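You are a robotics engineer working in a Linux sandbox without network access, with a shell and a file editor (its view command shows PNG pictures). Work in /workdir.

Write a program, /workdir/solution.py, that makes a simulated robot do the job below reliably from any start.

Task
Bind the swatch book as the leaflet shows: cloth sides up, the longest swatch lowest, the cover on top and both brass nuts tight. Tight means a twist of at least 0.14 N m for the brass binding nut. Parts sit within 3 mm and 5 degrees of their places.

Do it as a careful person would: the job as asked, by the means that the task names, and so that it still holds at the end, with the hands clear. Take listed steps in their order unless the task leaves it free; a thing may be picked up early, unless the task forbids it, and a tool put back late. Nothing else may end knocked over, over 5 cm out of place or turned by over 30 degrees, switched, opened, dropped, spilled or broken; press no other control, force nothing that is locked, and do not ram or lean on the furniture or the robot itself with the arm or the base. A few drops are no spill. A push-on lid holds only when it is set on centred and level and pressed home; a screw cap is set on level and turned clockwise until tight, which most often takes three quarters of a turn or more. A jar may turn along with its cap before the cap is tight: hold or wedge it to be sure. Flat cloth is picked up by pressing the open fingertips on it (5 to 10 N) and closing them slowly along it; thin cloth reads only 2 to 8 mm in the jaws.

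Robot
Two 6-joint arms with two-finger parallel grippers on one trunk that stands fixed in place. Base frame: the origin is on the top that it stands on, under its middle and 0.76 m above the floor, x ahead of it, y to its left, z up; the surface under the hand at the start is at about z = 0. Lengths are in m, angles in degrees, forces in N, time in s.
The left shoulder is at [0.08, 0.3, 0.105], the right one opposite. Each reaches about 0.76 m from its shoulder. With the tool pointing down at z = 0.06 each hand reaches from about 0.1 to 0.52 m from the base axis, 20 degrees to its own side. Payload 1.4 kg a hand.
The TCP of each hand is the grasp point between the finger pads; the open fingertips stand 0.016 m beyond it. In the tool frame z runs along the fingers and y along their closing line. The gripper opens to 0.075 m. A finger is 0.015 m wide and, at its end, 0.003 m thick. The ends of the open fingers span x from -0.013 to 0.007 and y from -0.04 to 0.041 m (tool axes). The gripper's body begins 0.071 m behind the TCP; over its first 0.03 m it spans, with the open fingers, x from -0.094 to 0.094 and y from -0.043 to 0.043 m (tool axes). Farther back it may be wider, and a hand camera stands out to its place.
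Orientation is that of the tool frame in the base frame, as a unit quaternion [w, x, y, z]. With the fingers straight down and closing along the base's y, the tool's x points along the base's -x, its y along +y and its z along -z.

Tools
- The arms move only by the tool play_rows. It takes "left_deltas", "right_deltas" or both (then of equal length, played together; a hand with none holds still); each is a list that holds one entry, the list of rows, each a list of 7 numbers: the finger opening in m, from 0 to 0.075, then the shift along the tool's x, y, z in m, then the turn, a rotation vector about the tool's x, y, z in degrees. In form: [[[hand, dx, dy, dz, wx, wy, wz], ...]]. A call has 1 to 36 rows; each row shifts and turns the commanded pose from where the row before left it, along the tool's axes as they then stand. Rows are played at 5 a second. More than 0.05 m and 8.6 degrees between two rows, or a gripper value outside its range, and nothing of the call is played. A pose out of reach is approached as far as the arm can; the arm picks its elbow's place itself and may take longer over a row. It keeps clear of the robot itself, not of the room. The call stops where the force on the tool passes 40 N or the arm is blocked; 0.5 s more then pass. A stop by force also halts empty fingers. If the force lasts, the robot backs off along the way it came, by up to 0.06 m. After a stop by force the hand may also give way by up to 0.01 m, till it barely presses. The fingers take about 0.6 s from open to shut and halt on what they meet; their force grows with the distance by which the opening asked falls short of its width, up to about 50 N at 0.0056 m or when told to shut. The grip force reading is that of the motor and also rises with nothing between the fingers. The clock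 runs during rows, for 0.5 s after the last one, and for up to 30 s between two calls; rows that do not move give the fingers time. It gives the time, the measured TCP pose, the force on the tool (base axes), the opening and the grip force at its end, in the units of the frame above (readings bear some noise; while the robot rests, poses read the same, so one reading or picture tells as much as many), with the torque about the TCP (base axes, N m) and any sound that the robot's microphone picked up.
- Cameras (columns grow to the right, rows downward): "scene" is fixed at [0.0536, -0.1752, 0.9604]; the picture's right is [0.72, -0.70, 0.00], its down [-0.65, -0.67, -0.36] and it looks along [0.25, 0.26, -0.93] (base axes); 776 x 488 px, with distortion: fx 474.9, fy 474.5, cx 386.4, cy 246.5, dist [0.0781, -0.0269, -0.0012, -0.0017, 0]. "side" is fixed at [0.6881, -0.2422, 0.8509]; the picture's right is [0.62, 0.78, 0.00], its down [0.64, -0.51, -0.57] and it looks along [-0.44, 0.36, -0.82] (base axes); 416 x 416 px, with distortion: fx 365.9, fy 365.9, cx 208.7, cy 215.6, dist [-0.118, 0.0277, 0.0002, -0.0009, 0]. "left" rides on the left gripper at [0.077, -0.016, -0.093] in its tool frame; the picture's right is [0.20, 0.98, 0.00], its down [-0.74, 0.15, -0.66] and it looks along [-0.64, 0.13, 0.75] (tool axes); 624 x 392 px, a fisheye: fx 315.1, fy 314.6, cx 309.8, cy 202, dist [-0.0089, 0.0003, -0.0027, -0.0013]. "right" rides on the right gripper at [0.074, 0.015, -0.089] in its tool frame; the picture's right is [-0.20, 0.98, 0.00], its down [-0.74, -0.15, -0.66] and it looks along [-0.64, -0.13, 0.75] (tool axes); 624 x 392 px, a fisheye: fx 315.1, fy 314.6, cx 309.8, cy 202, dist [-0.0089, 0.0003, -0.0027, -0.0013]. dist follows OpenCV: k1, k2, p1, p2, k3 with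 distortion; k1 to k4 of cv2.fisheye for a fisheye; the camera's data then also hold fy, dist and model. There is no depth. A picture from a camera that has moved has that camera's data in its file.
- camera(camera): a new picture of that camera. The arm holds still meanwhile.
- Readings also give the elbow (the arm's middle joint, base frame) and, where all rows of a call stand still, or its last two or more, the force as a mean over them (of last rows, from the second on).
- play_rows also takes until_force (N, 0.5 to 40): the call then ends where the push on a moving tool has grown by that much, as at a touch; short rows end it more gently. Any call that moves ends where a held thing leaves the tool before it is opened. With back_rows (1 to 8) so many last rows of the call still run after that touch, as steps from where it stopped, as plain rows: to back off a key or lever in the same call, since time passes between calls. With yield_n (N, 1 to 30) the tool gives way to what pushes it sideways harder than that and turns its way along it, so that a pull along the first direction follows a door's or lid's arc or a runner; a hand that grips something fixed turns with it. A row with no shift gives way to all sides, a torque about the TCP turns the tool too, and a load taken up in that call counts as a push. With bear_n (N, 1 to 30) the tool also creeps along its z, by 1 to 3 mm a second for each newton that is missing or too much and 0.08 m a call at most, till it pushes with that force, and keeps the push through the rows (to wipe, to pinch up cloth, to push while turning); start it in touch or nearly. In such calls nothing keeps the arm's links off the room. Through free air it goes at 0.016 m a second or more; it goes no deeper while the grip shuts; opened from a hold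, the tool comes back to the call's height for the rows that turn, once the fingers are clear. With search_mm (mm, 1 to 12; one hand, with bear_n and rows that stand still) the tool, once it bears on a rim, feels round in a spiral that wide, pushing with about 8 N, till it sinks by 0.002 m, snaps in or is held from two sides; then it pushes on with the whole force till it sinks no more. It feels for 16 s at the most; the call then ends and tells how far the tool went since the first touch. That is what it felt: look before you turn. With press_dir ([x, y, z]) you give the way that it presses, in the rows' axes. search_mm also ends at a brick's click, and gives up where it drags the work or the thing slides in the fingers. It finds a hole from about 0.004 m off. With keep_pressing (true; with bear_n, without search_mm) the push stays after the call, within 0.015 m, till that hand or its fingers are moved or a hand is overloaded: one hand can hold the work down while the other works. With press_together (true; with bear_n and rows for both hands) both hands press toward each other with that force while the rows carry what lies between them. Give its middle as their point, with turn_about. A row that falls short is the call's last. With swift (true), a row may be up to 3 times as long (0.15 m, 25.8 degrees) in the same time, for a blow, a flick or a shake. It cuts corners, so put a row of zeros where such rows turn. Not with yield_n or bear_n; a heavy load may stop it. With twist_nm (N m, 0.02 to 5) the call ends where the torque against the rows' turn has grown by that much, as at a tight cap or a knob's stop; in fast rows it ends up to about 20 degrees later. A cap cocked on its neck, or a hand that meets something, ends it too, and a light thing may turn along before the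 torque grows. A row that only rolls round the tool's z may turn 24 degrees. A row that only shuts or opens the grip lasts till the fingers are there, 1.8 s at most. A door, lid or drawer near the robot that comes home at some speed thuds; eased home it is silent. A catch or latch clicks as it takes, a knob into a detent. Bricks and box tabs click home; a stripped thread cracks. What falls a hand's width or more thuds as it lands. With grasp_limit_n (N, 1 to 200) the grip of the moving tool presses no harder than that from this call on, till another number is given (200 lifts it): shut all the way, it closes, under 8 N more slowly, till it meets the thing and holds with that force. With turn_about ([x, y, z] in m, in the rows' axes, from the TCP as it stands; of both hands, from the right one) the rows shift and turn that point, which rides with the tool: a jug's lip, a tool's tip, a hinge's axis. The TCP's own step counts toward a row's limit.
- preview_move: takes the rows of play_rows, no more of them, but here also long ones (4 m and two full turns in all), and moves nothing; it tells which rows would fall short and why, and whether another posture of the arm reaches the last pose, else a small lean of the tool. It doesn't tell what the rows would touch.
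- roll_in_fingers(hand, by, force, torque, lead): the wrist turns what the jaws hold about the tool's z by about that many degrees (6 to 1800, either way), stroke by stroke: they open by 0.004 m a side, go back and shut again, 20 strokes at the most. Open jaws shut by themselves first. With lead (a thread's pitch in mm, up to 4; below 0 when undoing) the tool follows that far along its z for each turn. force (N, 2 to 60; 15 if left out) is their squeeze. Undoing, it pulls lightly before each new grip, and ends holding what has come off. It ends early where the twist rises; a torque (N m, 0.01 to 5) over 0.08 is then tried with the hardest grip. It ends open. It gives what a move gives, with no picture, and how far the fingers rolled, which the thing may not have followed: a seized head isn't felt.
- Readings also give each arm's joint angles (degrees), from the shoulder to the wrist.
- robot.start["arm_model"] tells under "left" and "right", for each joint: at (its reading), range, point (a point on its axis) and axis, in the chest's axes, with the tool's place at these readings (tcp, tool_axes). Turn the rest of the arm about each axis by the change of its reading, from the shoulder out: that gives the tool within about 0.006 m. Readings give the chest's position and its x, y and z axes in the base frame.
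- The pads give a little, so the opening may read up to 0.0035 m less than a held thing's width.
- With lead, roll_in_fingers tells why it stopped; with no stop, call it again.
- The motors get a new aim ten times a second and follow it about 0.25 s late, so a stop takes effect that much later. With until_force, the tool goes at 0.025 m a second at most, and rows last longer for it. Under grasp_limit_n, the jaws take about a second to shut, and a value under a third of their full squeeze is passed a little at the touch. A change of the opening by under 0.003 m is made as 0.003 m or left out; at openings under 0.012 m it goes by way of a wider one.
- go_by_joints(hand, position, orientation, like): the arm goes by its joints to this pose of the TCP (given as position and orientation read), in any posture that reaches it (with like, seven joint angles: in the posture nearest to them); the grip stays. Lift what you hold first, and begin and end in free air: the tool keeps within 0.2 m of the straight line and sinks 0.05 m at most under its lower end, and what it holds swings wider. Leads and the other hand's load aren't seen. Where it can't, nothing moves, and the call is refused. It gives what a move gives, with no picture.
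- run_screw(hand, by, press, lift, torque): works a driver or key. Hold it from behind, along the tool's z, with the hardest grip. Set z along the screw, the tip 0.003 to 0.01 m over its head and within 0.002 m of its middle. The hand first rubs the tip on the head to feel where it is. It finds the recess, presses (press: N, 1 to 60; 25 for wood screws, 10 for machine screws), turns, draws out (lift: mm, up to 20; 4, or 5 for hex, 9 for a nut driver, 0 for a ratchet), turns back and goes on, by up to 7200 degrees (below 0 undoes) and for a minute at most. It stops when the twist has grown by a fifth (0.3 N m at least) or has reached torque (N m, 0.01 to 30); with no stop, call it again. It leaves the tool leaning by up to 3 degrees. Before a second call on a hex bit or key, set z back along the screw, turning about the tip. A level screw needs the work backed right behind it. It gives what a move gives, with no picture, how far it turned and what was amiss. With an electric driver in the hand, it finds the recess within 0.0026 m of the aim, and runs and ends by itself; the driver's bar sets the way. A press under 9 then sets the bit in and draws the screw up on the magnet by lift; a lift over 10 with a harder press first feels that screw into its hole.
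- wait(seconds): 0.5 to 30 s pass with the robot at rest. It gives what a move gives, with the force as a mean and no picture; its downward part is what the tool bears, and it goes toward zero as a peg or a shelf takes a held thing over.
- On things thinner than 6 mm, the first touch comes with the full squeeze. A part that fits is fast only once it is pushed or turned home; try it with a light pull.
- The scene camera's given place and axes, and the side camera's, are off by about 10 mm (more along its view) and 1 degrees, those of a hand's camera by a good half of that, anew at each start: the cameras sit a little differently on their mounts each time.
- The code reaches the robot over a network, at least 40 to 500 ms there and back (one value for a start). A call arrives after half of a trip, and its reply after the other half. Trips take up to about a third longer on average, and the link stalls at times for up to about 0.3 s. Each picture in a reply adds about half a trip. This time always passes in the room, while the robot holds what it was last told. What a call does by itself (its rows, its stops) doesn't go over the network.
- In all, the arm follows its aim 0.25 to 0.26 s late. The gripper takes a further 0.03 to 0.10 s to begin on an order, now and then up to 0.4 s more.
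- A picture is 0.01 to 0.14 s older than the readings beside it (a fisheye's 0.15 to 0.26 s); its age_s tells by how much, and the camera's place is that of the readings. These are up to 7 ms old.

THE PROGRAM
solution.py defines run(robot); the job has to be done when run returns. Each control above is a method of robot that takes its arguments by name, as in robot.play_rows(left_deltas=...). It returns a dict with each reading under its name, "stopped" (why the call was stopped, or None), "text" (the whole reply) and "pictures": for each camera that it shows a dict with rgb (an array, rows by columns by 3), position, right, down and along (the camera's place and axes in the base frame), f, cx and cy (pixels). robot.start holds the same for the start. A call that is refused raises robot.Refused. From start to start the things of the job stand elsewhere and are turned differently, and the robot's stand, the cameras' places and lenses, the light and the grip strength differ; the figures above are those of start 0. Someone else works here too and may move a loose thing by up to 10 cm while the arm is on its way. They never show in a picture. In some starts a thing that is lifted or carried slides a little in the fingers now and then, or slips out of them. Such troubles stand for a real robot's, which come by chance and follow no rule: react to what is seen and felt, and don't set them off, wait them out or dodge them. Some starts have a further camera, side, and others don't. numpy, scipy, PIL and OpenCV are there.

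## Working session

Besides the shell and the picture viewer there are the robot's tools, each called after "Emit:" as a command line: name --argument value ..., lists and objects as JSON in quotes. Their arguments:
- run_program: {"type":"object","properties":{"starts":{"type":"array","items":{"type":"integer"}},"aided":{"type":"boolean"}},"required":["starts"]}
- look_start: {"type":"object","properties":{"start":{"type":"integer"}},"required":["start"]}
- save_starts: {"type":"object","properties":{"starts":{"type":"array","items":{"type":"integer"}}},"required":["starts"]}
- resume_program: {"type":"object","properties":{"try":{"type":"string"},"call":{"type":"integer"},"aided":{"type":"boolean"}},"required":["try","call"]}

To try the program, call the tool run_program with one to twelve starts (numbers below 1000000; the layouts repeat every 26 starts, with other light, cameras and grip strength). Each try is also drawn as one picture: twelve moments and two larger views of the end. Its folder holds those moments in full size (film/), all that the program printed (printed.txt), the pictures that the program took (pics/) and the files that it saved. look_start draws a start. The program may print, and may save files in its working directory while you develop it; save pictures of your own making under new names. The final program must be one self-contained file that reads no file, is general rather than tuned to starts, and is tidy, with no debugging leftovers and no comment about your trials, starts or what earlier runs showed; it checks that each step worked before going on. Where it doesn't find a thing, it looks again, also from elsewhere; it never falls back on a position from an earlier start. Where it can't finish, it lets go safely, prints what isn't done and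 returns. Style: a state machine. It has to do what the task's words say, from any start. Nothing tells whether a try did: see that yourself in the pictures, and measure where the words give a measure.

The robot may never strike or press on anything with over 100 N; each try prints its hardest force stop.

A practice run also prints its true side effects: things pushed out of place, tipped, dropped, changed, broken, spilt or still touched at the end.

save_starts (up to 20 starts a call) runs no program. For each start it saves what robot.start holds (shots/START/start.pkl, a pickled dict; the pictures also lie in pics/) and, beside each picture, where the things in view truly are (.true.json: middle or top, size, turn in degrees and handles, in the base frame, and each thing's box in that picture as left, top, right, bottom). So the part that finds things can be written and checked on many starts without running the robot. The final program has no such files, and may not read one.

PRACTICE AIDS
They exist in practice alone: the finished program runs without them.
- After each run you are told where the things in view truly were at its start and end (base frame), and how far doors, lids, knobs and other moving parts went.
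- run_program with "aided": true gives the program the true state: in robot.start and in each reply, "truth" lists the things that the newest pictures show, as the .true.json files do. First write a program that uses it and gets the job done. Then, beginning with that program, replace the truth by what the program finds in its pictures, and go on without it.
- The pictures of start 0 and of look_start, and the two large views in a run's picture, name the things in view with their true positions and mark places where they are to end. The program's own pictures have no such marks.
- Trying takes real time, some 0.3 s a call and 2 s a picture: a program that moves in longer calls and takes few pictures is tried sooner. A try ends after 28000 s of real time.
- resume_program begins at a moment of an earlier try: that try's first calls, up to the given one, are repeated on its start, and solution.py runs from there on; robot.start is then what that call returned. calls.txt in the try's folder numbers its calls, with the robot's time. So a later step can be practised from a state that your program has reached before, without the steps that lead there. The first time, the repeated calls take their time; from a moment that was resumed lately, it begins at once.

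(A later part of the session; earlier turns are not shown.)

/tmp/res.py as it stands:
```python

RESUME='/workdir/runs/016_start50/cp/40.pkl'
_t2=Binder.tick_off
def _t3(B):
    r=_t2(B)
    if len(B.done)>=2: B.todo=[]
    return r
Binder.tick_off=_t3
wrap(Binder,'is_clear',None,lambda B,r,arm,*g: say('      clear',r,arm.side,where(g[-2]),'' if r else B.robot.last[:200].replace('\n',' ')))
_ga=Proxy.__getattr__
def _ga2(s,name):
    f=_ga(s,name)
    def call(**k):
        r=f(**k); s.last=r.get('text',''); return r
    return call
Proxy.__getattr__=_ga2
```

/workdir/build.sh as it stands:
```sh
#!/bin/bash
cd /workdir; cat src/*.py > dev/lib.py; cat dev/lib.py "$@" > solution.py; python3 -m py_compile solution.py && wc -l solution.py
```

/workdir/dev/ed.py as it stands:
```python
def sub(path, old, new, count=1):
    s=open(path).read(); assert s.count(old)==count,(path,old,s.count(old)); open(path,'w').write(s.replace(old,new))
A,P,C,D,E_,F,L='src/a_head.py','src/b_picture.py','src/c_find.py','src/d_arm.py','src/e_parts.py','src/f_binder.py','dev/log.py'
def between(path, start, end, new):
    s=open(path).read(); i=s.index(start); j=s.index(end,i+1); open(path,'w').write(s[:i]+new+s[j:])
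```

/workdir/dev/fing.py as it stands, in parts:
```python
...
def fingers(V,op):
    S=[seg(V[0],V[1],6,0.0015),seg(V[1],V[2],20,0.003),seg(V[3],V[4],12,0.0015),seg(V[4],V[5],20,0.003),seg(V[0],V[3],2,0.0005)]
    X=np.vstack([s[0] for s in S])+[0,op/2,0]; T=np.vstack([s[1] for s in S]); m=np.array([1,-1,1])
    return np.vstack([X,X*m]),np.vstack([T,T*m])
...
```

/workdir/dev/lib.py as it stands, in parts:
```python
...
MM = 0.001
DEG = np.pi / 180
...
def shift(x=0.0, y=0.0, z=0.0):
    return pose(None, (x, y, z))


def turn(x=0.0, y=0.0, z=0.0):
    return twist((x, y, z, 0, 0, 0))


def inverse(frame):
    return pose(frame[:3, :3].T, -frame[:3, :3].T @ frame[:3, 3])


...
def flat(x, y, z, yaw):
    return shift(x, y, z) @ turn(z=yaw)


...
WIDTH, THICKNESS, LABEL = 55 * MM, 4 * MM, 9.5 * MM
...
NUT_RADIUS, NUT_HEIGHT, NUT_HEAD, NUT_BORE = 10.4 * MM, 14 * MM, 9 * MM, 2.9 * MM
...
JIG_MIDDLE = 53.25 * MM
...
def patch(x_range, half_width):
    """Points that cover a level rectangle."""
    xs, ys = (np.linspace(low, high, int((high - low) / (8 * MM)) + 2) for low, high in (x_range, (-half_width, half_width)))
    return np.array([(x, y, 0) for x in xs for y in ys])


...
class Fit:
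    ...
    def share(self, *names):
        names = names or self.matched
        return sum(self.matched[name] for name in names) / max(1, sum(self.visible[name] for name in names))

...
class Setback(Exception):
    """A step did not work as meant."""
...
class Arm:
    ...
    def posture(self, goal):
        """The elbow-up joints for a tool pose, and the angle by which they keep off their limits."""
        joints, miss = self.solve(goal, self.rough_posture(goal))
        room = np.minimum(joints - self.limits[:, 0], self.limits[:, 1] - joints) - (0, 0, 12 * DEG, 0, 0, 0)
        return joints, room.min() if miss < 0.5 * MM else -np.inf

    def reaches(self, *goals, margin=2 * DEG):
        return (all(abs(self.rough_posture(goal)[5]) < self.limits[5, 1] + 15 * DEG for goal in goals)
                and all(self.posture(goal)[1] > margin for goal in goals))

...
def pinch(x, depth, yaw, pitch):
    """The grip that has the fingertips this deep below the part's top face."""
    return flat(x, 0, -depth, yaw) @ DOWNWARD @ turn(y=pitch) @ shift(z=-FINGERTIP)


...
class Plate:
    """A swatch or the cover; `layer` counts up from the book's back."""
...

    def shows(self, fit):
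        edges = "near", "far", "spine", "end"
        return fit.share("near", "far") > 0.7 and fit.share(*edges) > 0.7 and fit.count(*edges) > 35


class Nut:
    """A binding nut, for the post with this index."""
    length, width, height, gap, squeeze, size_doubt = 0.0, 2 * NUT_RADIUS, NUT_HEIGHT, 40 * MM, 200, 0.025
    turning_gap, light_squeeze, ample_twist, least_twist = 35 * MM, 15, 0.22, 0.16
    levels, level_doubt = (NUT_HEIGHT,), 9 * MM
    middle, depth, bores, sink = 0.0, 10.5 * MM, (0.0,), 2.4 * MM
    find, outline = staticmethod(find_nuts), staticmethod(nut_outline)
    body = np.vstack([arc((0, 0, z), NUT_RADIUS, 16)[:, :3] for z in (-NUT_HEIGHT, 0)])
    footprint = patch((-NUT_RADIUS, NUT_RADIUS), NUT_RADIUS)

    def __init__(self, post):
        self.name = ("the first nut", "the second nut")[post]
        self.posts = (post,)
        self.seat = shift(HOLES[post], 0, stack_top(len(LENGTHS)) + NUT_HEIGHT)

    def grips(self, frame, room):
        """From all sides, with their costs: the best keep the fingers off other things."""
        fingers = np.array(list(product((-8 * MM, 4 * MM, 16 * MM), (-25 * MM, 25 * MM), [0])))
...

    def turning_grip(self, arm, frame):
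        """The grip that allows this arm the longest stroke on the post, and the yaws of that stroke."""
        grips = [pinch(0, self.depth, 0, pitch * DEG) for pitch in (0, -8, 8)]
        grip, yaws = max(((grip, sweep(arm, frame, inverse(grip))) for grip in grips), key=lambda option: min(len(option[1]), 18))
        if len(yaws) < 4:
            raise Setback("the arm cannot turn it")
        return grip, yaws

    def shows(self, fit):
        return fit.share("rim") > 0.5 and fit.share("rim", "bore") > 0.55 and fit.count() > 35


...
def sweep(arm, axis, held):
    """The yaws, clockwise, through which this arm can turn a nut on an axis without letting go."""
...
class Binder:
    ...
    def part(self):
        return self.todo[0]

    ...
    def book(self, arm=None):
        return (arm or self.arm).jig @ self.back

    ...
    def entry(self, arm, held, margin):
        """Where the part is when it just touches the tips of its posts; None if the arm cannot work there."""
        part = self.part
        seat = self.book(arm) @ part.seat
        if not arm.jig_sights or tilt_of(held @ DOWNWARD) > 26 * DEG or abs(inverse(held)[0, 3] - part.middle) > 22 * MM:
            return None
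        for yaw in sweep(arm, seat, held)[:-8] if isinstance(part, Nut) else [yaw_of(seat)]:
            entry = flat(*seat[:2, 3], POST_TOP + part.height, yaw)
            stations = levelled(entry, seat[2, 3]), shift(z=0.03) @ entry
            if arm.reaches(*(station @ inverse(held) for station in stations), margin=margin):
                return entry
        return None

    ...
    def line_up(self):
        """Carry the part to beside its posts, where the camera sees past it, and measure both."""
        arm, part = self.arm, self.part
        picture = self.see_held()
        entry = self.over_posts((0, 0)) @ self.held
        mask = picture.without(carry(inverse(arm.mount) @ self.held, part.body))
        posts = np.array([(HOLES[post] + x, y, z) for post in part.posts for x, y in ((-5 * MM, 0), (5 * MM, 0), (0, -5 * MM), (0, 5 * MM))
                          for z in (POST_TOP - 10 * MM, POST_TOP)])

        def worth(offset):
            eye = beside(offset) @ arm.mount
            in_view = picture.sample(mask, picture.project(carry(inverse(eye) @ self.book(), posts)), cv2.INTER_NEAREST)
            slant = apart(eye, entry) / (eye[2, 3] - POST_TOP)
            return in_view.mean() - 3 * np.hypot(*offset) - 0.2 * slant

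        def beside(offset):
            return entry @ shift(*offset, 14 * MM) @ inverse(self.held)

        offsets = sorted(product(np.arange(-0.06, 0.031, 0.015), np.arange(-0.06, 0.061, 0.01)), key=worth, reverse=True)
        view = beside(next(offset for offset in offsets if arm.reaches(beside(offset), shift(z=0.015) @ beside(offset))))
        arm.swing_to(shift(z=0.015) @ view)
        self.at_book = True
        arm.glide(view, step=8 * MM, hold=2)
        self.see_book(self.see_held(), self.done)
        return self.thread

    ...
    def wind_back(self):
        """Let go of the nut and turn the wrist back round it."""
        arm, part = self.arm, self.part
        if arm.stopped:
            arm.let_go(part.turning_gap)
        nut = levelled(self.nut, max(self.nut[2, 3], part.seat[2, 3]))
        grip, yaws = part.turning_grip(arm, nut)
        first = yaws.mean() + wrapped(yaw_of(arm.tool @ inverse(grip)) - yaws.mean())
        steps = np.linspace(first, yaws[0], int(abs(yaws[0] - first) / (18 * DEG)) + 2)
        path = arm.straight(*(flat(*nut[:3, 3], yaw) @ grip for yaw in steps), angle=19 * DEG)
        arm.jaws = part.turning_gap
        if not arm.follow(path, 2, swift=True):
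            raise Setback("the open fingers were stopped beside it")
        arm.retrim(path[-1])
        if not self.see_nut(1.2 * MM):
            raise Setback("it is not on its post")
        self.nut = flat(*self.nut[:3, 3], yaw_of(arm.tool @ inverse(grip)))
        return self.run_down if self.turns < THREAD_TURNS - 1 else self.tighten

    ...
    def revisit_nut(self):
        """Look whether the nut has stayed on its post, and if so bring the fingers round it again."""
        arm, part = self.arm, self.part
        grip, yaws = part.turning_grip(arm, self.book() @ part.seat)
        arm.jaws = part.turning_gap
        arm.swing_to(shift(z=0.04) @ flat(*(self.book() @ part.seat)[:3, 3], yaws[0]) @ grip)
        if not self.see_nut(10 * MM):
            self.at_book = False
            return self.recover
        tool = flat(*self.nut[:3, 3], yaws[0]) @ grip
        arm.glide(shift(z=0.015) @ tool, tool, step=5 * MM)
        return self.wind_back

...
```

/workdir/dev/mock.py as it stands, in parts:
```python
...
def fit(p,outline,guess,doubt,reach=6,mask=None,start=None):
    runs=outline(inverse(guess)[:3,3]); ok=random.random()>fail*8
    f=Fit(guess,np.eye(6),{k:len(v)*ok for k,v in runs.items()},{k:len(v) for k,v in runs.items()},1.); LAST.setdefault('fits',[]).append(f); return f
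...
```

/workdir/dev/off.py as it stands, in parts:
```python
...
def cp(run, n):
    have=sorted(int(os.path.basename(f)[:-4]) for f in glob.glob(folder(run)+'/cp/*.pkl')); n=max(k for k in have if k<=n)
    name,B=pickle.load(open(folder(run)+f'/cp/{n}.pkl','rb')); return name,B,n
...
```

```bash
cd /workdir; cut -c1-210 runs/017_start50/log.txt | awk '!/clear False/ || (n++%6==0)' | head -70
```

```text
   0.0 #40 choose [1] left
      clear False left (157.1 339.2 26.0 yaw 102.3 tilt 0.0 0.0) left hand would fall short: row 12, 13, 14, 15, 16, 17, 18, 22 (row 12: the arm would meet the robot's body; short by 0.009 m and 0.0 degrees; no
      clear False left (158.3 333.6 24.9 yaw 102.3 tilt -4.4 20.1) left hand would fall short: row 11, 12, 13, 14, 15, 20 (row 11: the arm would meet the robot's body; short by 0.014 m and 0.0 degrees; no clear
      clear False left (156.6 341.4 25.8 yaw -77.7 tilt 1.7 -7.8) left hand would fall short: row 17, 18, 19, 20, 21, 22, 23, 24, 25, 26 (row 17: the arm would meet the robot's body; short by 0.006 m and 0.0 de
      clear False left (167.8 290.4 26.0 yaw 102.3 tilt 0.0 0.0) left hand would fall short: row 16, 17, 18, 19, 20, 21 (row 16: the arm would meet the robot's body; short by 0.015 m and 0.0 degrees; another po
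      clear False left (158.3 333.6 24.9 yaw 102.3 tilt -4.4 20.1) left hand would fall short: row 11, 12, 13, 14, 15, 20 (row 11: the arm would meet the robot's body; short by 0.014 m and 0.0 degrees; no clear
      clear False left (168.2 288.2 25.8 yaw 102.3 tilt -1.7 7.8) left hand would fall short: row 14, 15, 16, 17, 18, 19 (row 14: the arm would meet the robot's body; short by 0.006 m and 0.0 degrees; another p
      clear False left (164.0 307.8 28.8 yaw 102.3 tilt -1.7 7.8) left hand would fall short: row 13, 14, 15, 16, 17, 18, 22 (row 13: the arm would meet the robot's body; short by 0.006 m and 0.0 degrees; anoth
      clear False left (168.6 286.4 25.5 yaw 102.3 tilt -3.2 14.5) left hand would fall short: row 14, 15, 16, 17, 18, 23 (row 14: the arm would meet the robot's body; short by 0.01 m and 0.0 degrees; another p
      clear False left (164.4 305.9 28.5 yaw 102.3 tilt -3.2 14.5) left hand would fall short: row 13, 14, 15, 16, 17, 22 (row 13: the arm would meet the robot's body; short by 0.013 m and 0.0 degrees; another 
      clear True left (169.0 284.8 24.9 yaw 102.3 tilt -4.4 20.1) 
      clear True left (165.0 140.0 15.5 yaw 89.7 tilt 0.0 0.0) 
      clear True left (164.7 84.3 91.9 yaw 89.7 tilt 0.1 20.5) 
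    plan left (147.4 383.2 17.0 yaw -77.7 tilt 0.0 0.0) S -21 via stopover over 0
   0.0 #95 approach [1] left
    seen 98@(321,390,17,-78) 163@(148,385,18,-78) 130@(234,387,17,-78) 154@(400,435,16,-78)
    measure (157.2 341.1 15.3 yaw -77.6 tilt 0.0 0.0) spine:18/18 near:24/24 far:46/47 hole 0:20/20 hole 1:15/20 end:11/11 TRUE(167 343 15 yaw -78 tilt 0)
      clear False left (158.1 337.0 25.8 yaw 102.4 tilt -3.2 14.5) left hand would fall short: row 6, 7, 8, 9, 10, 11, 16 (row 6: the arm would meet the robot's body; short by 0.005 m and 0.0 degrees; no clear 
      clear False left (155.9 346.7 25.3 yaw -77.6 tilt 4.4 -20.1) left hand would fall short: row 5, 6, 7, 8, 9, 10, 11, 12, 13, 14, 15, 16, 17, 18, 19, 20, 21, 22, 23, 24 (row 5: the arm would meet the robot'
      clear False left (163.6 311.8 29.3 yaw 102.4 tilt 0.0 0.0) left hand would fall short: row 14, 15, 16, 17, 18, 19, 23 (row 14: the arm would meet the robot's body; short by 0.01 m and 0.0 degrees; another
      clear False left (157.2 341.1 26.3 yaw -77.6 tilt 0.0 0.0) left hand would fall short: row 4, 5, 6, 7, 8, 9, 10, 11, 12, 13, 14, 15, 16, 17, 18, 19, 20, 21, 22, 23, 24, 25 (row 4: the arm would meet the r
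      clear False left (156.7 343.2 26.2 yaw -77.6 tilt 1.7 -7.8) left hand would fall short: row 5, 6, 7, 8, 9, 10, 11, 12, 13, 14, 15, 16, 17, 18, 19, 20, 21, 22, 23, 24, 25, 26 (row 5: the arm would meet the
      clear True left (169.1 286.6 25.3 yaw 102.4 tilt -4.4 20.1) 
      clear True left (165.0 140.0 15.5 yaw 89.7 tilt 0.0 0.0) 
      clear True left (164.7 84.3 91.9 yaw 89.7 tilt 0.1 20.5) 
    plan left (147.5 385.0 17.3 yaw -77.6 tilt 0.0 0.0) S -21 via stopover over 0
  86.3 #128 grasp [1] left
    measure (159.1 340.4 15.1 yaw -78.0 tilt 0.0 0.0) spine:0/0 near:34/34 far:39/39 hole 0:0/0 hole 1:17/20 end:14/14 TRUE(167 343 15 yaw -78 tilt 0)
 103.2 #133 set_down [1] left
    held  [0.6 1.1 0.4 | 0.3 -0.3 -0.5] at [-172.6 -121.4 70.9 | 0.6 -0.2 12.0] spine:0/0 near:21/21 far:25/25 hole 0:0/0 hole 1:13/20 end:14/14 op 54.5 TRUE(166 341 88 yaw -78 tilt 0)
      clear True left (165.0 180.0 15.5 yaw 89.7 tilt 0.0 0.0) 
      clear True left (164.5 124.8 90.9 yaw 90.1 tilt -0.3 20.9) 
    held  [0.9 1.1 0.3 | 0.4 -0.2 -0.5] at [-12.8 -105.8 59.2 | 0.3 -0.0 0.2] spine:0/0 near:21/21 far:25/25 hole 0:0/0 hole 1:16/20 end:14/14 op 54.5 TRUE(172 181 74 yaw -90 tilt 0)
    seen 88@(403,210,18,-108)
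 115.6 #143 choose [1] left
      clear True left (165.0 180.0 15.5 yaw 89.7 tilt 0.0 0.0) 
    plan left (165.2 225.0 4.0 yaw -90.3 tilt 0.0 0.0) S 0  over 0
 115.6 #144 approach [1] left
    seen 163@(166,224,4,-90) 86@(401,211,17,-108)
    measure (165.4 178.9 2.1 yaw -90.1 tilt 0.0 0.0) spine:18/18 near:47/47 far:47/47 hole 0:20/20 hole 1:18/20 end:14/14 TRUE(174 181 2 yaw -90 tilt 0)
      clear True left (165.4 178.9 15.5 yaw 89.9 tilt 0.0 0.0) 
    plan left (165.4 223.9 4.1 yaw -90.1 tilt 0.0 0.0) S 0  over 0
 119.3 #147 grasp [1] left
    measure (164.4 178.0 2.2 yaw -90.4 tilt 0.0 0.0) spine:16/16 near:47/47 far:47/47 hole 0:20/20 hole 1:16/20 end:14/14 TRUE(174 181 2 yaw -90 tilt 0)
 128.6 #152 line_up [1] left
    held  [0.7 -0.3 -1.9 | -0.3 -0.4 0.4] at [-12.3 -106.2 66.7 | -0.5 -0.0 0.2] spine:15/15 near:27/27 far:34/38 hole 0:12/20 hole 1:13/20 end:14/14 op 54.1 TRUE(172 180 83 yaw -90 tilt 0)
    held  [0.6 -0.3 -1.7 | -0.5 -0.3 0.4] at [-0.2 38.9 57.9 | -0.2 0.1 -0.2] spine:15/15 near:27/27 far:38/38 hole 0:13/20 hole 1:18/20 end:14/14 op 54.1 TRUE(318 169 75 yaw -90 tilt 0)
    book (269.7 210.3 0.0 yaw -90.3 tilt 0.0 0.0) back [0.5 -0.5 0.0 | 0.0 0.0 0.2] inner:0/0 outer:37/37 |  | post 0:30/32 post 1:31/32 BACK(280 160 yaw -90)
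 133.1 #156 thread [1] left
    held  [0.6 -0.4 -1.6 | -0.5 -0.2 0.4] at [-0.3 -0.8 47.4 | -0.2 0.1 0.3] spine:15/15 near:25/27 far:37/38 hole 0:13/20 hole 1:16/20 end:14/14 op 54.1 TRUE(279 168 64 yaw -90 tilt 0)
    book (269.7 210.3 0.0 yaw -90.3 tilt 0.0 0.0) back [0.5 -0.5 0.0 | 0.0 0.0 0.2] inner:0/0 outer:27/27 |  | post 0:0/0 post 1:0/0 BACK(280 160 yaw -90)
    settled [0.0 0.3 0.1 | 0.0 -0.1 -0.0] trim [ 0.14 -0.02  0.11 -0.21  0.03  0.13]
    held  [0.6 -0.5 -1.3 | -0.3 -0.1 0.5] at [0.6 0.3 35.4 | 0.2 0.1 0.1] spine:15/15 near:15/27 far:38/38 hole 0:12/20 hole 1:11/20 end:14/14 op 54.1 TRUE(280 167 52 yaw -90 tilt 1)
 142.9 #164 lay_down [1] left
 147.7 #167 inspect [1] left
    book (269.8 210.4 0.0 yaw -90.3 tilt 0.0 0.0) back [-0.3 -0.6 0.0 | 0.0 0.0 0.6] inner:5/5 outer:105/112 |  | post 0:25/32 post 1:31/32 BACK(279 160 yaw -90)
    flat True spine:13/18 near:32/47 far:47/47 hole 0:12/20 hole 1:15/20 end:11/14 [0.7 -0.5 -0.2 | -0.1 -0.0 -0.6] TRUE(278 167 17 yaw -90 tilt 0)
    DONE the swatch of 164 mm
 150.6 #169 finish [2] left
END 157.5 170 previews 90 todo 0
```

```bash
cd /workdir; python3 - <<'E'
exec(open('/workdir/dev/ed.py').read())
between(E_,'        deep = min(THICKNESS + 3','    def shows(self','''        deep = min(THICKNESS + 3 * MM, (frame @ shift(self.middle))[2, 3] + 0.5 * MM)
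        for offset, pitch, yaw in product((0, -0.03, 0.03, -0.05, 0.05), (0, -8, 8, -15, 15, -21, 21), (0, np.pi)):
            if abs(offset) < self.length / 2 - 0.012:
                depth = THICKNESS if abs(offset) == 0.03 else deep
                for roll in (0, -6, 6) if depth > THICKNESS + 2 * MM else (0,):
                    grip = turn(x=roll * DEG) @ pinch(self.middle + offset, depth, yaw, pitch * DEG)
                    yield frame, grip, abs(pitch) + 18 * bool(offset) - 20 * abs(offset) + 100 * bool(roll)

''')
E
cat >> /tmp/res.py <<'E'
_g=Plate.grips
def _g2(s,frame,room):
    for f,g,c in _g(s,frame,room):
        if c>=100 or frame[2,3]<.01: yield f,g,c
Plate.grips=_g2
E
./build.sh dev/dbg.py dev/log.py /tmp/res.py
```

```text
1748 solution.py
```

Emit:
resume_program --try "016_start50" --call 40 --aided true

```text
start 50: the program ran to its end; ended at 175 s after 137 calls; force stops 0; side effects: none; picture: runs/018_start50/film.png
truly, at the start (base frame, m): blue canvas swatch middle [0.263, -0.118, 0.015], turned -91.0 degrees; beige canvas swatch middle [0.167, 0.343, 0.015], turned -78.0 degrees; green canvas swatch middle [0.416, 0.398, 0.015], turned -78.0 degrees; yellow canvas swatch middle [0.094, -0.114, 0.015], turned -91.0 degrees; red canvas swatch middle [0.25, 0.361, 0.015], turned -78.0 degrees; grey canvas swatch middle [0.348, -0.119, 0.015], turned -91.0 degrees; teal canvas swatch middle [0.178, -0.116, 0.015], turned -91.0 degrees; orange canvas swatch middle [0.333, 0.379, 0.015], turned -78.0 degrees; swatch book cover middle [0.407, 0.207, 0.015], turned -108.0 degrees; brass binding nut middle [0.439, -0.056, 0.007], turned -46.0 degrees; brass binding nut middle [0.342, 0.007, 0.007], turned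 141.0 degrees; rain hood middle [0.36, -0.3, 0.016], turned 0.0 degrees; swatch rest middle [0.407, 0.207, 0.007], turned -108.0 degrees; cover pole middle [0.38, -0.45, 0.099], turned 0.0 degrees; knurled hood nut middle [0.5, -0.39, 0.012], turned 0.0 degrees; swatch rest middle [0.291, 0.37, 0.007], turned -78.0 degrees
truly, at the end (base frame, m): blue canvas swatch middle [0.279, 0.162, 0.013], turned -90.0 degrees; beige canvas swatch middle [0.281, 0.168, 0.017], turned -90.0 degrees; green canvas swatch middle [0.416, 0.398, 0.015], turned -78.0 degrees; yellow canvas swatch middle [0.094, -0.114, 0.015], turned -91.0 degrees; red canvas swatch middle [0.25, 0.361, 0.015], turned -78.0 degrees; grey canvas swatch middle [0.348, -0.119, 0.015], turned -91.0 degrees; teal canvas swatch middle [0.178, -0.116, 0.015], turned -91.0 degrees; orange canvas swatch middle [0.333, 0.379, 0.015], turned -78.0 degrees; swatch book cover middle [0.407, 0.207, 0.015], turned -108.0 degrees; brass binding nut middle [0.439, -0.056, 0.007], turned -46.0 degrees; brass binding nut middle [0.342, 0.007, 0.007], turned 141.0 degrees; scrap tray middle [0.215, -0.46, 0.014], turned 0.0 degrees; swatch rest middle [0.291, 0.37, 0.007], turned -78.0 degrees; cracked louver middle [0.23, -0.31, 0.017], turned 0.0 degrees; cover pole middle [0.38, -0.45, 0.099], turned 0.0 degrees; rain hood middle [0.36, -0.3, 0.016], turned 0.0 degrees
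The book is bound.
```

```bash
cd /workdir; cut -c1-200 runs/018_start50/log.txt | awk '!/clear False/ || (n++%10==0)' | head -50
```

```text
   0.0 #40 choose [1] left
      clear False left (158.0 339.4 26.0 yaw 102.3 tilt -5.9 -1.3) left hand would fall short: row 13, 14, 15, 16, 17, 20, 21 (row 13: the arm would meet the robot's body; short by 0.013 m and 0.0 deg
      clear False left (157.0 343.5 25.4 yaw -76.0 tilt -2.5 -15.7) left hand would fall short: row 17, 18, 19, 20, 21, 22, 23, 24, 25, 26 (row 17: the arm would meet the robot's body; short by 0.003 
      clear False left (157.5 341.6 25.8 yaw 103.2 tilt -4.1 -9.1) left hand would fall short: row 14, 15, 16, 17, 18, 19, 22, 23 (row 14: the arm would meet the robot's body; short by 0.003 m and 0.0
      clear False left (157.0 343.5 25.4 yaw -76.0 tilt -2.5 -15.7) left hand would fall short: row 17, 18, 19, 20, 21, 22, 23, 24, 25, 26 (row 17: the arm would meet the robot's body; short by 0.003 
      clear False left (159.1 333.8 24.9 yaw 100.1 tilt -9.9 18.9) left hand would fall short: row 11, 12, 13, 14, 15, 19, 20 (row 11: the arm would meet the robot's body; short by 0.004 m and 0.0 deg
      clear False left (145.0 390.1 25.8 yaw -78.5 tilt 7.5 -6.5) left hand would fall short: row 17, 18, 19, 20, 21 (row 17: the arm would meet the robot's body; short by 0.003 m and 0.0 degrees; ano
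      clear True left (148.1 384.2 25.4 yaw -79.3 tilt -8.8 13.2) 
      clear True left (135.0 80.0 15.5 yaw 104.7 tilt 0.0 0.0) 
      clear True left (145.8 35.4 92.4 yaw 103.1 tilt 9.4 -12.9) 
    plan left (147.4 383.2 17.0 yaw -77.7 tilt 0.0 0.0) R 15 via stopover over 0
   0.0 #101 approach [1] left
    seen 97@(321,391,17,-78) 163@(149,384,20,-78)
    measure (159.8 337.7 15.6 yaw -77.9 tilt 0.0 0.0) spine:18/18 near:46/47 far:42/47 hole 0:13/20 hole 1:14/20 end:13/14 TRUE(167 343 15 yaw -78 tilt 0)
      clear False left (158.4 339.6 26.4 yaw -78.7 tilt 7.5 -6.6) left hand would fall short: row 11, 12, 13, 14, 15, 16 (row 11: the arm would meet the robot's body; short by 0.013 m and 0.0 degrees;
      clear False left (160.7 337.9 26.5 yaw -77.9 tilt -5.9 -1.3) left hand would fall short: row 9, 10, 11, 12, 13, 17 (row 9: the arm would meet the robot's body; short by 0.01 m and 0.0 degrees; n
      clear False left (161.5 333.8 26.0 yaw -79.5 tilt -8.8 13.3) left hand would fall short: row 7, 8, 9, 10, 11, 14, 15 (row 7: the arm would meet the robot's body; short by 0.009 m and 0.0 degrees
      clear True left (150.2 386.7 26.5 yaw -77.9 tilt -5.9 -1.3) 
      clear True left (135.0 80.0 15.5 yaw 104.6 tilt 0.0 0.0) 
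      clear True left (146.7 31.4 93.0 yaw 104.6 tilt 5.8 1.5) 
    plan left (150.3 381.7 17.6 yaw -77.9 tilt 0.0 0.0) R 0 via stopover over 0
  93.2 #131 grasp [1] left
    measure (158.9 339.2 14.8 yaw -77.8 tilt 0.0 0.0) spine:18/18 near:36/36 far:32/32 hole 0:18/20 hole 1:19/20 end:0/0 TRUE(167 343 15 yaw -78 tilt 0)
 110.6 #136 set_down [1] left
    held  [0.2 -0.1 -0.9 | -1.7 0.3 0.2] at [-171.6 -122.0 69.2 | -1.7 0.4 12.9] spine:12/18 near:26/28 far:19/19 hole 0:15/20 hole 1:14/20 end:0/0 op 54.2 TRUE(166 342 87 yaw -77 tilt 0)
      clear True left (165.0 180.0 15.5 yaw 89.6 tilt 0.0 0.0) 
      clear True left (165.0 160.0 15.5 yaw 89.6 tilt 0.0 0.0) 
      clear True left (135.0 80.0 15.5 yaw 104.6 tilt 0.0 0.0) 
      clear True left (147.0 31.2 93.9 yaw 104.4 tilt 4.1 1.3) 
    held  [0.4 -0.3 -0.8 | -0.5 -0.1 0.3] at [173.5 -122.9 59.5 | 0.2 -1.9 -164.7] spine:18/18 near:28/28 far:19/19 hole 0:14/20 hole 1:14/20 end:0/0 op 54.2 TRUE(144 83 74 yaw 105 tilt 1)
    seen nan@(148,36,7,106)
 127.8 #150 choose [1] left
      clear True left (135.0 80.0 15.5 yaw 104.6 tilt 0.0 0.0) 
    plan left (146.4 36.5 4.0 yaw 104.6 tilt 0.0 0.0) R 0  over 0
 127.8 #151 approach [1] left
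    seen 163@(149,36,7,106)
    measure (135.1 78.8 3.1 yaw 105.3 tilt 0.0 0.0) spine:18/18 near:46/47 far:47/47 hole 0:17/20 hole 1:20/20 end:13/14 TRUE(147 82 2 yaw 106 tilt 0)
      clear True left (135.1 78.8 15.5 yaw 105.3 tilt 0.0 0.0) 
    plan left (147.0 35.4 5.1 yaw 105.3 tilt 0.0 0.0) R 0  over 0
 131.2 #154 grasp [1] left
    measure (132.9 77.0 2.6 yaw 105.0 tilt 0.0 0.0) spine:18/18 near:46/47 far:47/47 hole 0:15/20 hole 1:20/20 end:11/13 TRUE(147 82 2 yaw 106 tilt 0)
 140.4 #159 line_up [1] left
    held  [-0.4 0.1 -3.0 | -0.2 0.1 -0.1] at [174.3 -124.0 65.8 | -0.2 -0.8 -164.3] spine:18/18 near:39/39 far:24/24 hole 0:13/20 hole 1:14/20 end:12/12 op 54.0 TRUE(144 81 81 yaw 106 tilt 0)
    held  [-0.4 0.1 -2.7 | 0.1 -0.0 -0.1] at [-60.0 -40.5 57.4 | 0.5 -0.1 0.1] spine:18/18 near:39/39 far:25/25 hole 0:14/20 hole 1:19/20 end:11/12 op 54.0 TRUE(237 228 75 yaw -90 tilt 1)
    book (270.3 205.9 0.0 yaw -90.9 tilt 0.0 0.0) back [-0.6 0.2 0.0 | 0.0 0.0 0.1] inner:15/15 outer:29/29 |  | post 0:24/32 post 1:29/32 BACK(280 160 yaw -90)
 149.0 #163 thread [1] left
    held  [-0.4 0.0 -2.6 | 0.6 0.1 -0.1] at [0.3 -0.3 47.1 | 0.6 -0.1 -0.1] spine:16/18 near:39/39 far:26/27 hole 0:12/20 hole 1:19/20 end:12/12 op 54.0 TRUE(280 169 65 yaw -90 tilt 1)
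    book (270.3 205.9 0.0 yaw -90.9 tilt 0.0 0.0) back [-0.6 0.2 0.0 | 0.0 0.0 0.1] inner:0/0 outer:28/28 |  | post 0:0/0 post 1:0/0 BACK(280 160 yaw -90)
    settled [0.3 -0.5 -0.6 | 0.0 0.0 0.0] trim [ 0.04  0.11  0.11 -0.21 -0.11  0.1 ]
    held  [-0.4 0.1 -2.7 | 0.3 0.0 -0.1] at [0.4 0.3 35.1 | -0.2 -0.1 -0.1] spine:18/18 near:39/39 far:25/25 hole 0:16/20 hole 1:17/20 end:11/12 op 54.0 TRUE(280 169 53 yaw -90 tilt 0)
```

```bash
cd /workdir; ./build.sh dev/dbg.py dev/log.py; for l in 0 24; do timeout 250 python3 dev/mock.py $l 2>&1 | tail -3; done
```

```text
1727 solution.py
 428.0 #190 finish [0] right
Not done: the swatch of 175 mm, the swatch of 164 mm, the swatch of 153 mm, the swatch of 142 mm, the swatch of 131 mm, the swatch of 120 mm, the swatch of 109 mm, the swatch of 98 mm, the cover, the first nut, the second nut
END 430.20000000000084 192 11
 427.4 #190 finish [0] right
Not done: the swatch of 175 mm, the swatch of 164 mm, the swatch of 153 mm, the swatch of 142 mm, the swatch of 131 mm, the swatch of 120 mm, the swatch of 109 mm, the swatch of 98 mm, the cover, the first nut, the second nut
END 429.6000000000008 192 11
```

```bash
cd /workdir; cat dev/mock.py; timeout 250 python3 dev/mock.py 0 2>&1 | head -30 | cut -c1-200
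```

```text
"""control-flow smoke test: ideal arm, vision that agrees with every guess"""
import sys, random; sys.path.insert(0,'/workdir/dev')
exec(open('/workdir/dev/off.py').read())
from base import load, truth
s=int(sys.argv[1]); fail=float(sys.argv[2]) if len(sys.argv)>2 else 0; random.seed(int(sys.argv[3]) if len(sys.argv)>3 else 0)
class Mock:
    class Refused(Exception): pass
    def __init__(m): m.start=load(s); m.r={k:v for k,v in m.start.items() if k!='pictures'}; m.r.update(stopped=None,text=''); m.calls=0
    def play_rows(m,**k):
        side='left' if 'left_deltas' in k else 'right'; rows=k[side+'_deltas'][0]; a=m.B.arms[side]; T=a.command; q=a.joints
        assert 1<=len(rows)<=36
        for r in rows:
            lim=3 if k.get('swift') else 1
            assert np.linalg.norm(r[1:4])<=.05*lim and np.linalg.norm(r[4:])<=8.6*lim and 0<=r[0]<=.075,(r,k.keys())
            T=T@twist(np.r_[np.radians(r[4:]),r[1:4]]); q=a.solve(T,q,a.chain)[0]
        x,y,z,w=Rotation.from_matrix(T[:3,:3]).as_quat(); j=np.zeros(7); j[a.JOINTS]=np.degrees(q)
        m.r={**m.r,side+'_position':T[:3,3],side+'_orientation':[w,x,y,z],side+'_joint angles':j,side+'_opening':rows[-1][0] or m.B.part.width,'t':m.r['t']+.2*len(rows)+.8,
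             "stopped":"torque" if 'twist_nm' in k and m.B.turns>5.3 else 'force' if random.random()<fail else None}
        return m.r
    def camera(m,camera): return {**m.r,'pictures':{camera:m.start['pictures'][camera]}}
    def preview_move(m,**k): return {**m.r,"text":"ok"}
def fit(p,outline,guess,doubt,reach=6,mask=None,start=None):
    runs=outline(inverse(guess)[:3,3]); ok=random.random()>fail*8
    f=Fit(guess,np.eye(6),{k:len(v)*ok for k,v in runs.items()},{k:len(v) for k,v in runs.items()},1.); LAST.setdefault('fits',[]).append(f); return f
Picture.fit=fit; Picture.best_shift=lambda p,o,g,*a:g
T=truth(s); SP=[]
for x in T:
    if 'canvas swatch' in x['name'] or 'book cover' in x['name']: SP.append((x['size'][0],flat(*x['centre'][:2],.017,x['yaw']*DEG)@shift(-x['size'][0]/2-SPINE)))
    if 'binding nut' in x['name']: SP.append((0.,flat(*x['centre'][:2],.014,0)))
def finder(nut):
    def f(p,h):
        for l,fr in SP:
            if (l==0)==nut: yield Spot(l,fr,.2)
    return f
find_plates,find_nuts=finder(False),finder(True); Plate.find,Nut.find=staticmethod(find_plates),staticmethod(find_nuts)
JIG=flat(.28,.06+JIG_MIDDLE,0,-90*DEG)
find_jig=lambda p: Fit(inverse(p.eye)@JIG,np.eye(6),{},{},1.)
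_g=Binder.grasp
def grasp(B):
    SP[:]=[x for x in SP if apart(x[1],B.plan.frame)>.01]; return _g(B)
Binder.grasp=grasp
_l=Binder.lower_and_let_go
def low(B,place,floor):
    if floor<.005: SP.append((B.part.length,place))
    return _l(B,place,floor)
Binder.lower_and_let_go=low
_t=Binder.is_threaded
m=Mock(); B=m.B=Binder(Proxy(m)); B.run(); print('END',B.robot.t,B.robot.n,len(B.todo))
   0.0 #0 prepare [0] left
   0.0 #0 locate_jig [0] left
  39.6 #14 survey [0] right
    seen 175@(344,-104,17,-84) 164@(222,414,17,-112) 153@(457,315,17,-112) 142@(176,-138,17,-84) 131@(295,367,17,-112) 120@(431,-122,17,-84) 109@(262,-146,17,-84) 98@(367,321,17,-112) 87@(444,69,17,-1
  52.2 #17 choose [0] left
    plan right (343.7 -103.8 17.0 yaw -84.0 tilt 0.0 0.0) R 8  over 0
  52.2 #18 approach [0] left
    seen 175@(344,-104,17,-84) 164@(222,414,17,-112) 153@(457,315,17,-112) 142@(176,-138,17,-84) 131@(295,367,17,-112) 120@(431,-122,17,-84) 109@(262,-146,17,-84) 98@(367,321,17,-112) 87@(444,69,17,-1
    measure (349.0 -154.0 15.0 yaw -84.0 tilt 0.0 0.0) spine:18/18 near:50/50 far:50/50 hole 0:20/20 hole 1:20/20 end:14/14 
    plan right (343.7 -103.8 17.0 yaw -84.0 tilt 0.0 0.0) R 8  over 0
  65.8 #22 grasp [0] right
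    measure (349.0 -154.0 15.0 yaw -84.0 tilt 0.0 0.0) spine:18/18 near:50/50 far:50/50 hole 0:20/20 hole 1:20/20 end:14/14 
  73.2 #27 line_up [0] right
    held  [-0.7 0.0 1.3 | 0.0 0.1 0.0] at [217.5 64.1 80.0 | 0.1 0.0 5.7] spine:18/18 near:50/50 far:50/50 hole 0:20/20 hole 1:20/20 end:14/14 op 55.0 
    held  [-0.7 0.0 1.3 | 0.0 0.1 0.0] at [-59.8 -58.5 61.7 | -0.1 0.4 0.0] spine:18/18 near:50/50 far:50/50 hole 0:20/20 hole 1:20/20 end:14/14 op 55.0 
    book (280.0 113.2 0.0 yaw -90.0 tilt 0.0 0.0) back [-0.0 -0.0 0.0 | 0.0 0.0 0.0] inner:112/112 outer:112/112 |  | post 0:32/32 post 1:32/32 
  78.4 #31 thread [0] right
    held  [-0.7 0.0 1.3 | 0.0 0.1 0.0] at [0.3 0.8 50.3 | 0.1 0.1 -0.1] spine:18/18 near:50/50 far:50/50 hole 0:20/20 hole 1:20/20 end:14/14 op 55.0 
    book (280.0 113.2 0.0 yaw -90.0 tilt 0.0 0.0) back [-0.0 -0.0 0.0 | 0.0 0.0 0.0] inner:112/112 outer:112/112 |  | post 0:32/32 post 1:32/32 
    settled [0.2 -1.4 -3.2 | -0.1 -0.4 -0.0] trim [ 0.02  0.03  0.04 -0.05  0.03  0.03]
    held  [-0.7 0.0 1.3 | 0.0 0.1 0.0] at [-0.1 -0.5 37.4 | 0.0 -0.2 -0.0] spine:18/18 near:50/50 far:50/50 hole 0:20/20 hole 1:20/20 end:14/14 op 55.0 
  89.4 #39 lay_down [0] right
  93.4 #42 inspect [0] right
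    book (280.0 113.2 0.0 yaw -90.0 tilt 0.0 0.0) back [0.0 -0.0 0.0 | 0.0 0.0 0.0] inner:112/112 outer:112/112 |  | post 0:32/32 post 1:32/32 
    flat False spine:18/18 near:50/50 far:50/50 hole 0:20/20 hole 1:20/20 end:14/14 [0.0 0.0 0.0 | 0.0 0.0 0.0] 
    seen 164@(222,414,17,-112) 153@(457,315,17,-112) 142@(176,-138,17,-84) 131@(295,367,17,-112) 120@(431,-122,17,-84) 109@(262,-146,17,-84) 98@(367,321,17,-112) 87@(444,69,17,-102)
  96.2 #44 press [0] right
 104.0 #47 inspect [0] right
    book (280.0 113.2 0.0 yaw -90.0 tilt 0.0 0.0) back [0.0 -0.0 0.0 | 0.0 0.0 0.0] inner:112/112 outer:112/112 |  | post 0:32/32 post 1:32/32 
    flat False spine:18/18 near:50/50 far:50/50 hole 0:20/20 hole 1:20/20 end:14/14 [-0.0 0.0 0.0 | 0.0 0.0 0.0] 
```

```bash
cd /workdir; sed -i 's/^_t=Binder.is_threaded/Face.cloth_end=lambda f,*a: m.B.part.length+SPINE/' dev/mock.py; for l in 0 24; do timeout 250 python3 dev/mock.py $l 2>&1 | tail -2 | cut -c1-200 & done; wait; for sd in 1 2; do timeout 250 python3 dev/mock.py 4 0.01 $sd 2>&1 | tail -2 | cut -c1-200 & done; wait
```

```text
Not done: the first nut, the second nut
END 422.80000000000086 278 2
The book is bound.
END 728.5999999999999 398 0
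Not done: the swatch of 153 mm, the swatch of 142 mm, the swatch of 131 mm, the swatch of 120 mm, the swatch of 109 mm, the swatch of 98 mm, the cover, the first nut, the second nut
END 401.8000000000008 197 9
Not done: the swatch of 120 mm, the swatch of 109 mm, the swatch of 98 mm, the cover, the first nut, the second nut
END 533.4000000000013 325 6
```

```bash
cd /workdir; for l in 0 24; do timeout 250 python3 dev/mock.py $l 2>&1 | grep -B3 -m3 SETBACK | cut -c1-200 ; done
```

```text
 397.2 #264 start_nut [9] right
    turned False 0.39 (-0.8 -2.1 0.1 yaw 73.4 tilt -0.2 -0.1) j6 82 F [-0.1 -0.5 -0.3] M [0.0, 0.02, -0.02] op 20.8 0.1
 401.6 #265 wind_back [9] right
  SETBACK the arm cannot turn it
Setback with the first nut: the arm cannot turn it
 401.6 #265 recover [9] right
 404.6 #267 revisit_nut [9] right
  SETBACK the arm cannot turn it
Setback with the first nut: the arm cannot turn it
 404.6 #267 recover [9] right
 406.8 #269 revisit_nut [9] right
  SETBACK the arm cannot turn it
```

```bash
cd /workdir; python3 dev/mock.py 0 2>&1 | grep -B24 -m1 SETBACK | cut -c1-170; cat > dev/t27.py <<'E'
exec(open('/workdir/dev/off.py').read())
name,B,n=cp('016_start27',5)
for jy in (.01,.06,.11,.16,.19):
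  for side,arm in B.arms.items():
    jig=flat(.28,jy+JIG_MIDDLE,0,-np.pi/2)
    print(jy,side,[[len(sweep(arm,jig@Nut(p).seat,inverse(pinch(0,Nut.depth,0,pitch*DEG)))) for pitch in (0,-8,8,-20,20)] for p in (0,1)], np.round([arm.posture(jig@Nut(p).seat@flat(0,0,0,90*DEG+(0.9 if side=='right' else -.9))@pinch(0,.01,0,0))[1]/DEG for p in (0,1)]))
E
python3 dev/t27.py
```

```text
0.01 left [[27, 27, 27, 27, 10], [27, 27, 27, 27, 8]] [23. 20.]
0.01 right [[8, 27, 4, 25, 3], [27, 27, 8, 27, 5]] [-3. 10.]
0.06 left [[27, 27, 27, 27, 27], [27, 27, 27, 27, 10]] [25. 23.]
0.06 right [[0, 0, 1, 20, 1], [8, 27, 4, 25, 3]] [-inf  -4.]
0.11 left [[27, 27, 27, 27, 27], [27, 27, 27, 27, 27]] [26. 25.]
0.11 right [[0, 0, 0, 7, 0], [0, 0, 1, 19, 1]] [-inf -inf]
0.16 left [[27, 27, 27, 27, 27], [27, 27, 27, 27, 27]] [26. 26.]
0.16 right [[0, 0, 0, 0, 0], [0, 0, 0, 7, 0]] [-inf -inf]
0.19 left [[27, 27, 27, 27, 27], [27, 27, 27, 27, 27]] [26. 26.]
0.19 right [[0, 0, 0, 0, 0], [0, 0, 0, 0, 0]] [-inf -inf]
```

```bash
cd /workdir; cat > /tmp/e4.py <<'E'
exec(open('/workdir/dev/ed.py').read())
between(E_,'    def turning_grip(self','    def shows(self, fit):\n        return fit.share("rim")','''    def stroke(self, arm, frame):
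        """The yaws through which this arm can turn the nut with upright fingers."""
        yaws = sweep(arm, frame, inverse(self.turning_grip))
        if len(yaws) < 4:
            raise Setback("the arm cannot turn it")
        return yaws

''')
sub(E_,'    footprint = patch((-NUT_RADIUS, NUT_RADIUS), NUT_RADIUS)\n','    footprint, turning_grip = patch((-NUT_RADIUS, NUT_RADIUS), NUT_RADIUS), pinch(0, depth, 0, 0)\n')
sub(F,'grip, yaws = part.turning_grip(arm, nut)','grip, yaws = part.turning_grip, part.stroke(arm, nut)')
sub(F,'grip, yaws = part.turning_grip(arm, self.book() @ part.seat)','grip, yaws = part.turning_grip, part.stroke(arm, self.book() @ part.seat)')
sub(F,'''            return None
        for yaw in sweep(arm, seat, held)''','''            return None
        if isinstance(part, Nut) and len(sweep(arm, seat, inverse(part.turning_grip))) < 20:
            return None
        for yaw in sweep(arm, seat, held)''')
sub(F,'''        view = beside(next(offset for offset in offsets if arm.reaches(beside(offset), shift(z=0.015) @ beside(offset))))
''','''        view = next((view for view in map(beside, offsets) if arm.reaches(view, shift(z=0.015) @ view)), beside((0, 0)))
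''')
E
python3 /tmp/e4.py; ./build.sh; python3 dev/plan1.py 4 18 20 9; ./build.sh dev/dbg.py dev/log.py; for l in 0 24; do timeout 250 python3 dev/mock.py $l 2>&1 | tail -2 | cut -c1-200 & done; wait
```

```text
1621 solution.py
 4 0.06 rR8 |lR-8@-50>0.15,0.12,-105|lS0 |lS8 |lS0 |rR8 |rR8 |lS0 |lS0 |l90p-0/27|l-60p20/27 5s pv39 27 176
18 0.19 lS15|lR0 |lS0 |lS0 |lS0 |rR0>0.15,0.10,-90|lS8 |lS0 |lS0 |l-90p-0/27|r0p30/11>0.18,0.16,0 7s pv20 27 166
20 0.06 rR8 |lS0 |lS0 |rR8 |lS0 |rR8 |rR8 |lS0 |lS8 |l-135p-0/27|r60p20/25!2>0.18,0.14,0 21s pv15 27 196
 9 0.06 rR8 |lR-8>0.12,0.12,-15|lS0 |rR8 |lS0 |rR8 |rR8 |lS0 |lS0 |l0p20/27!8|l90p-0/27 8s pv21 27 255
1728 solution.py
The book is bound.
END 728.5999999999999 398 0
The book is bound.
END 641.6000000000001 361 0
```

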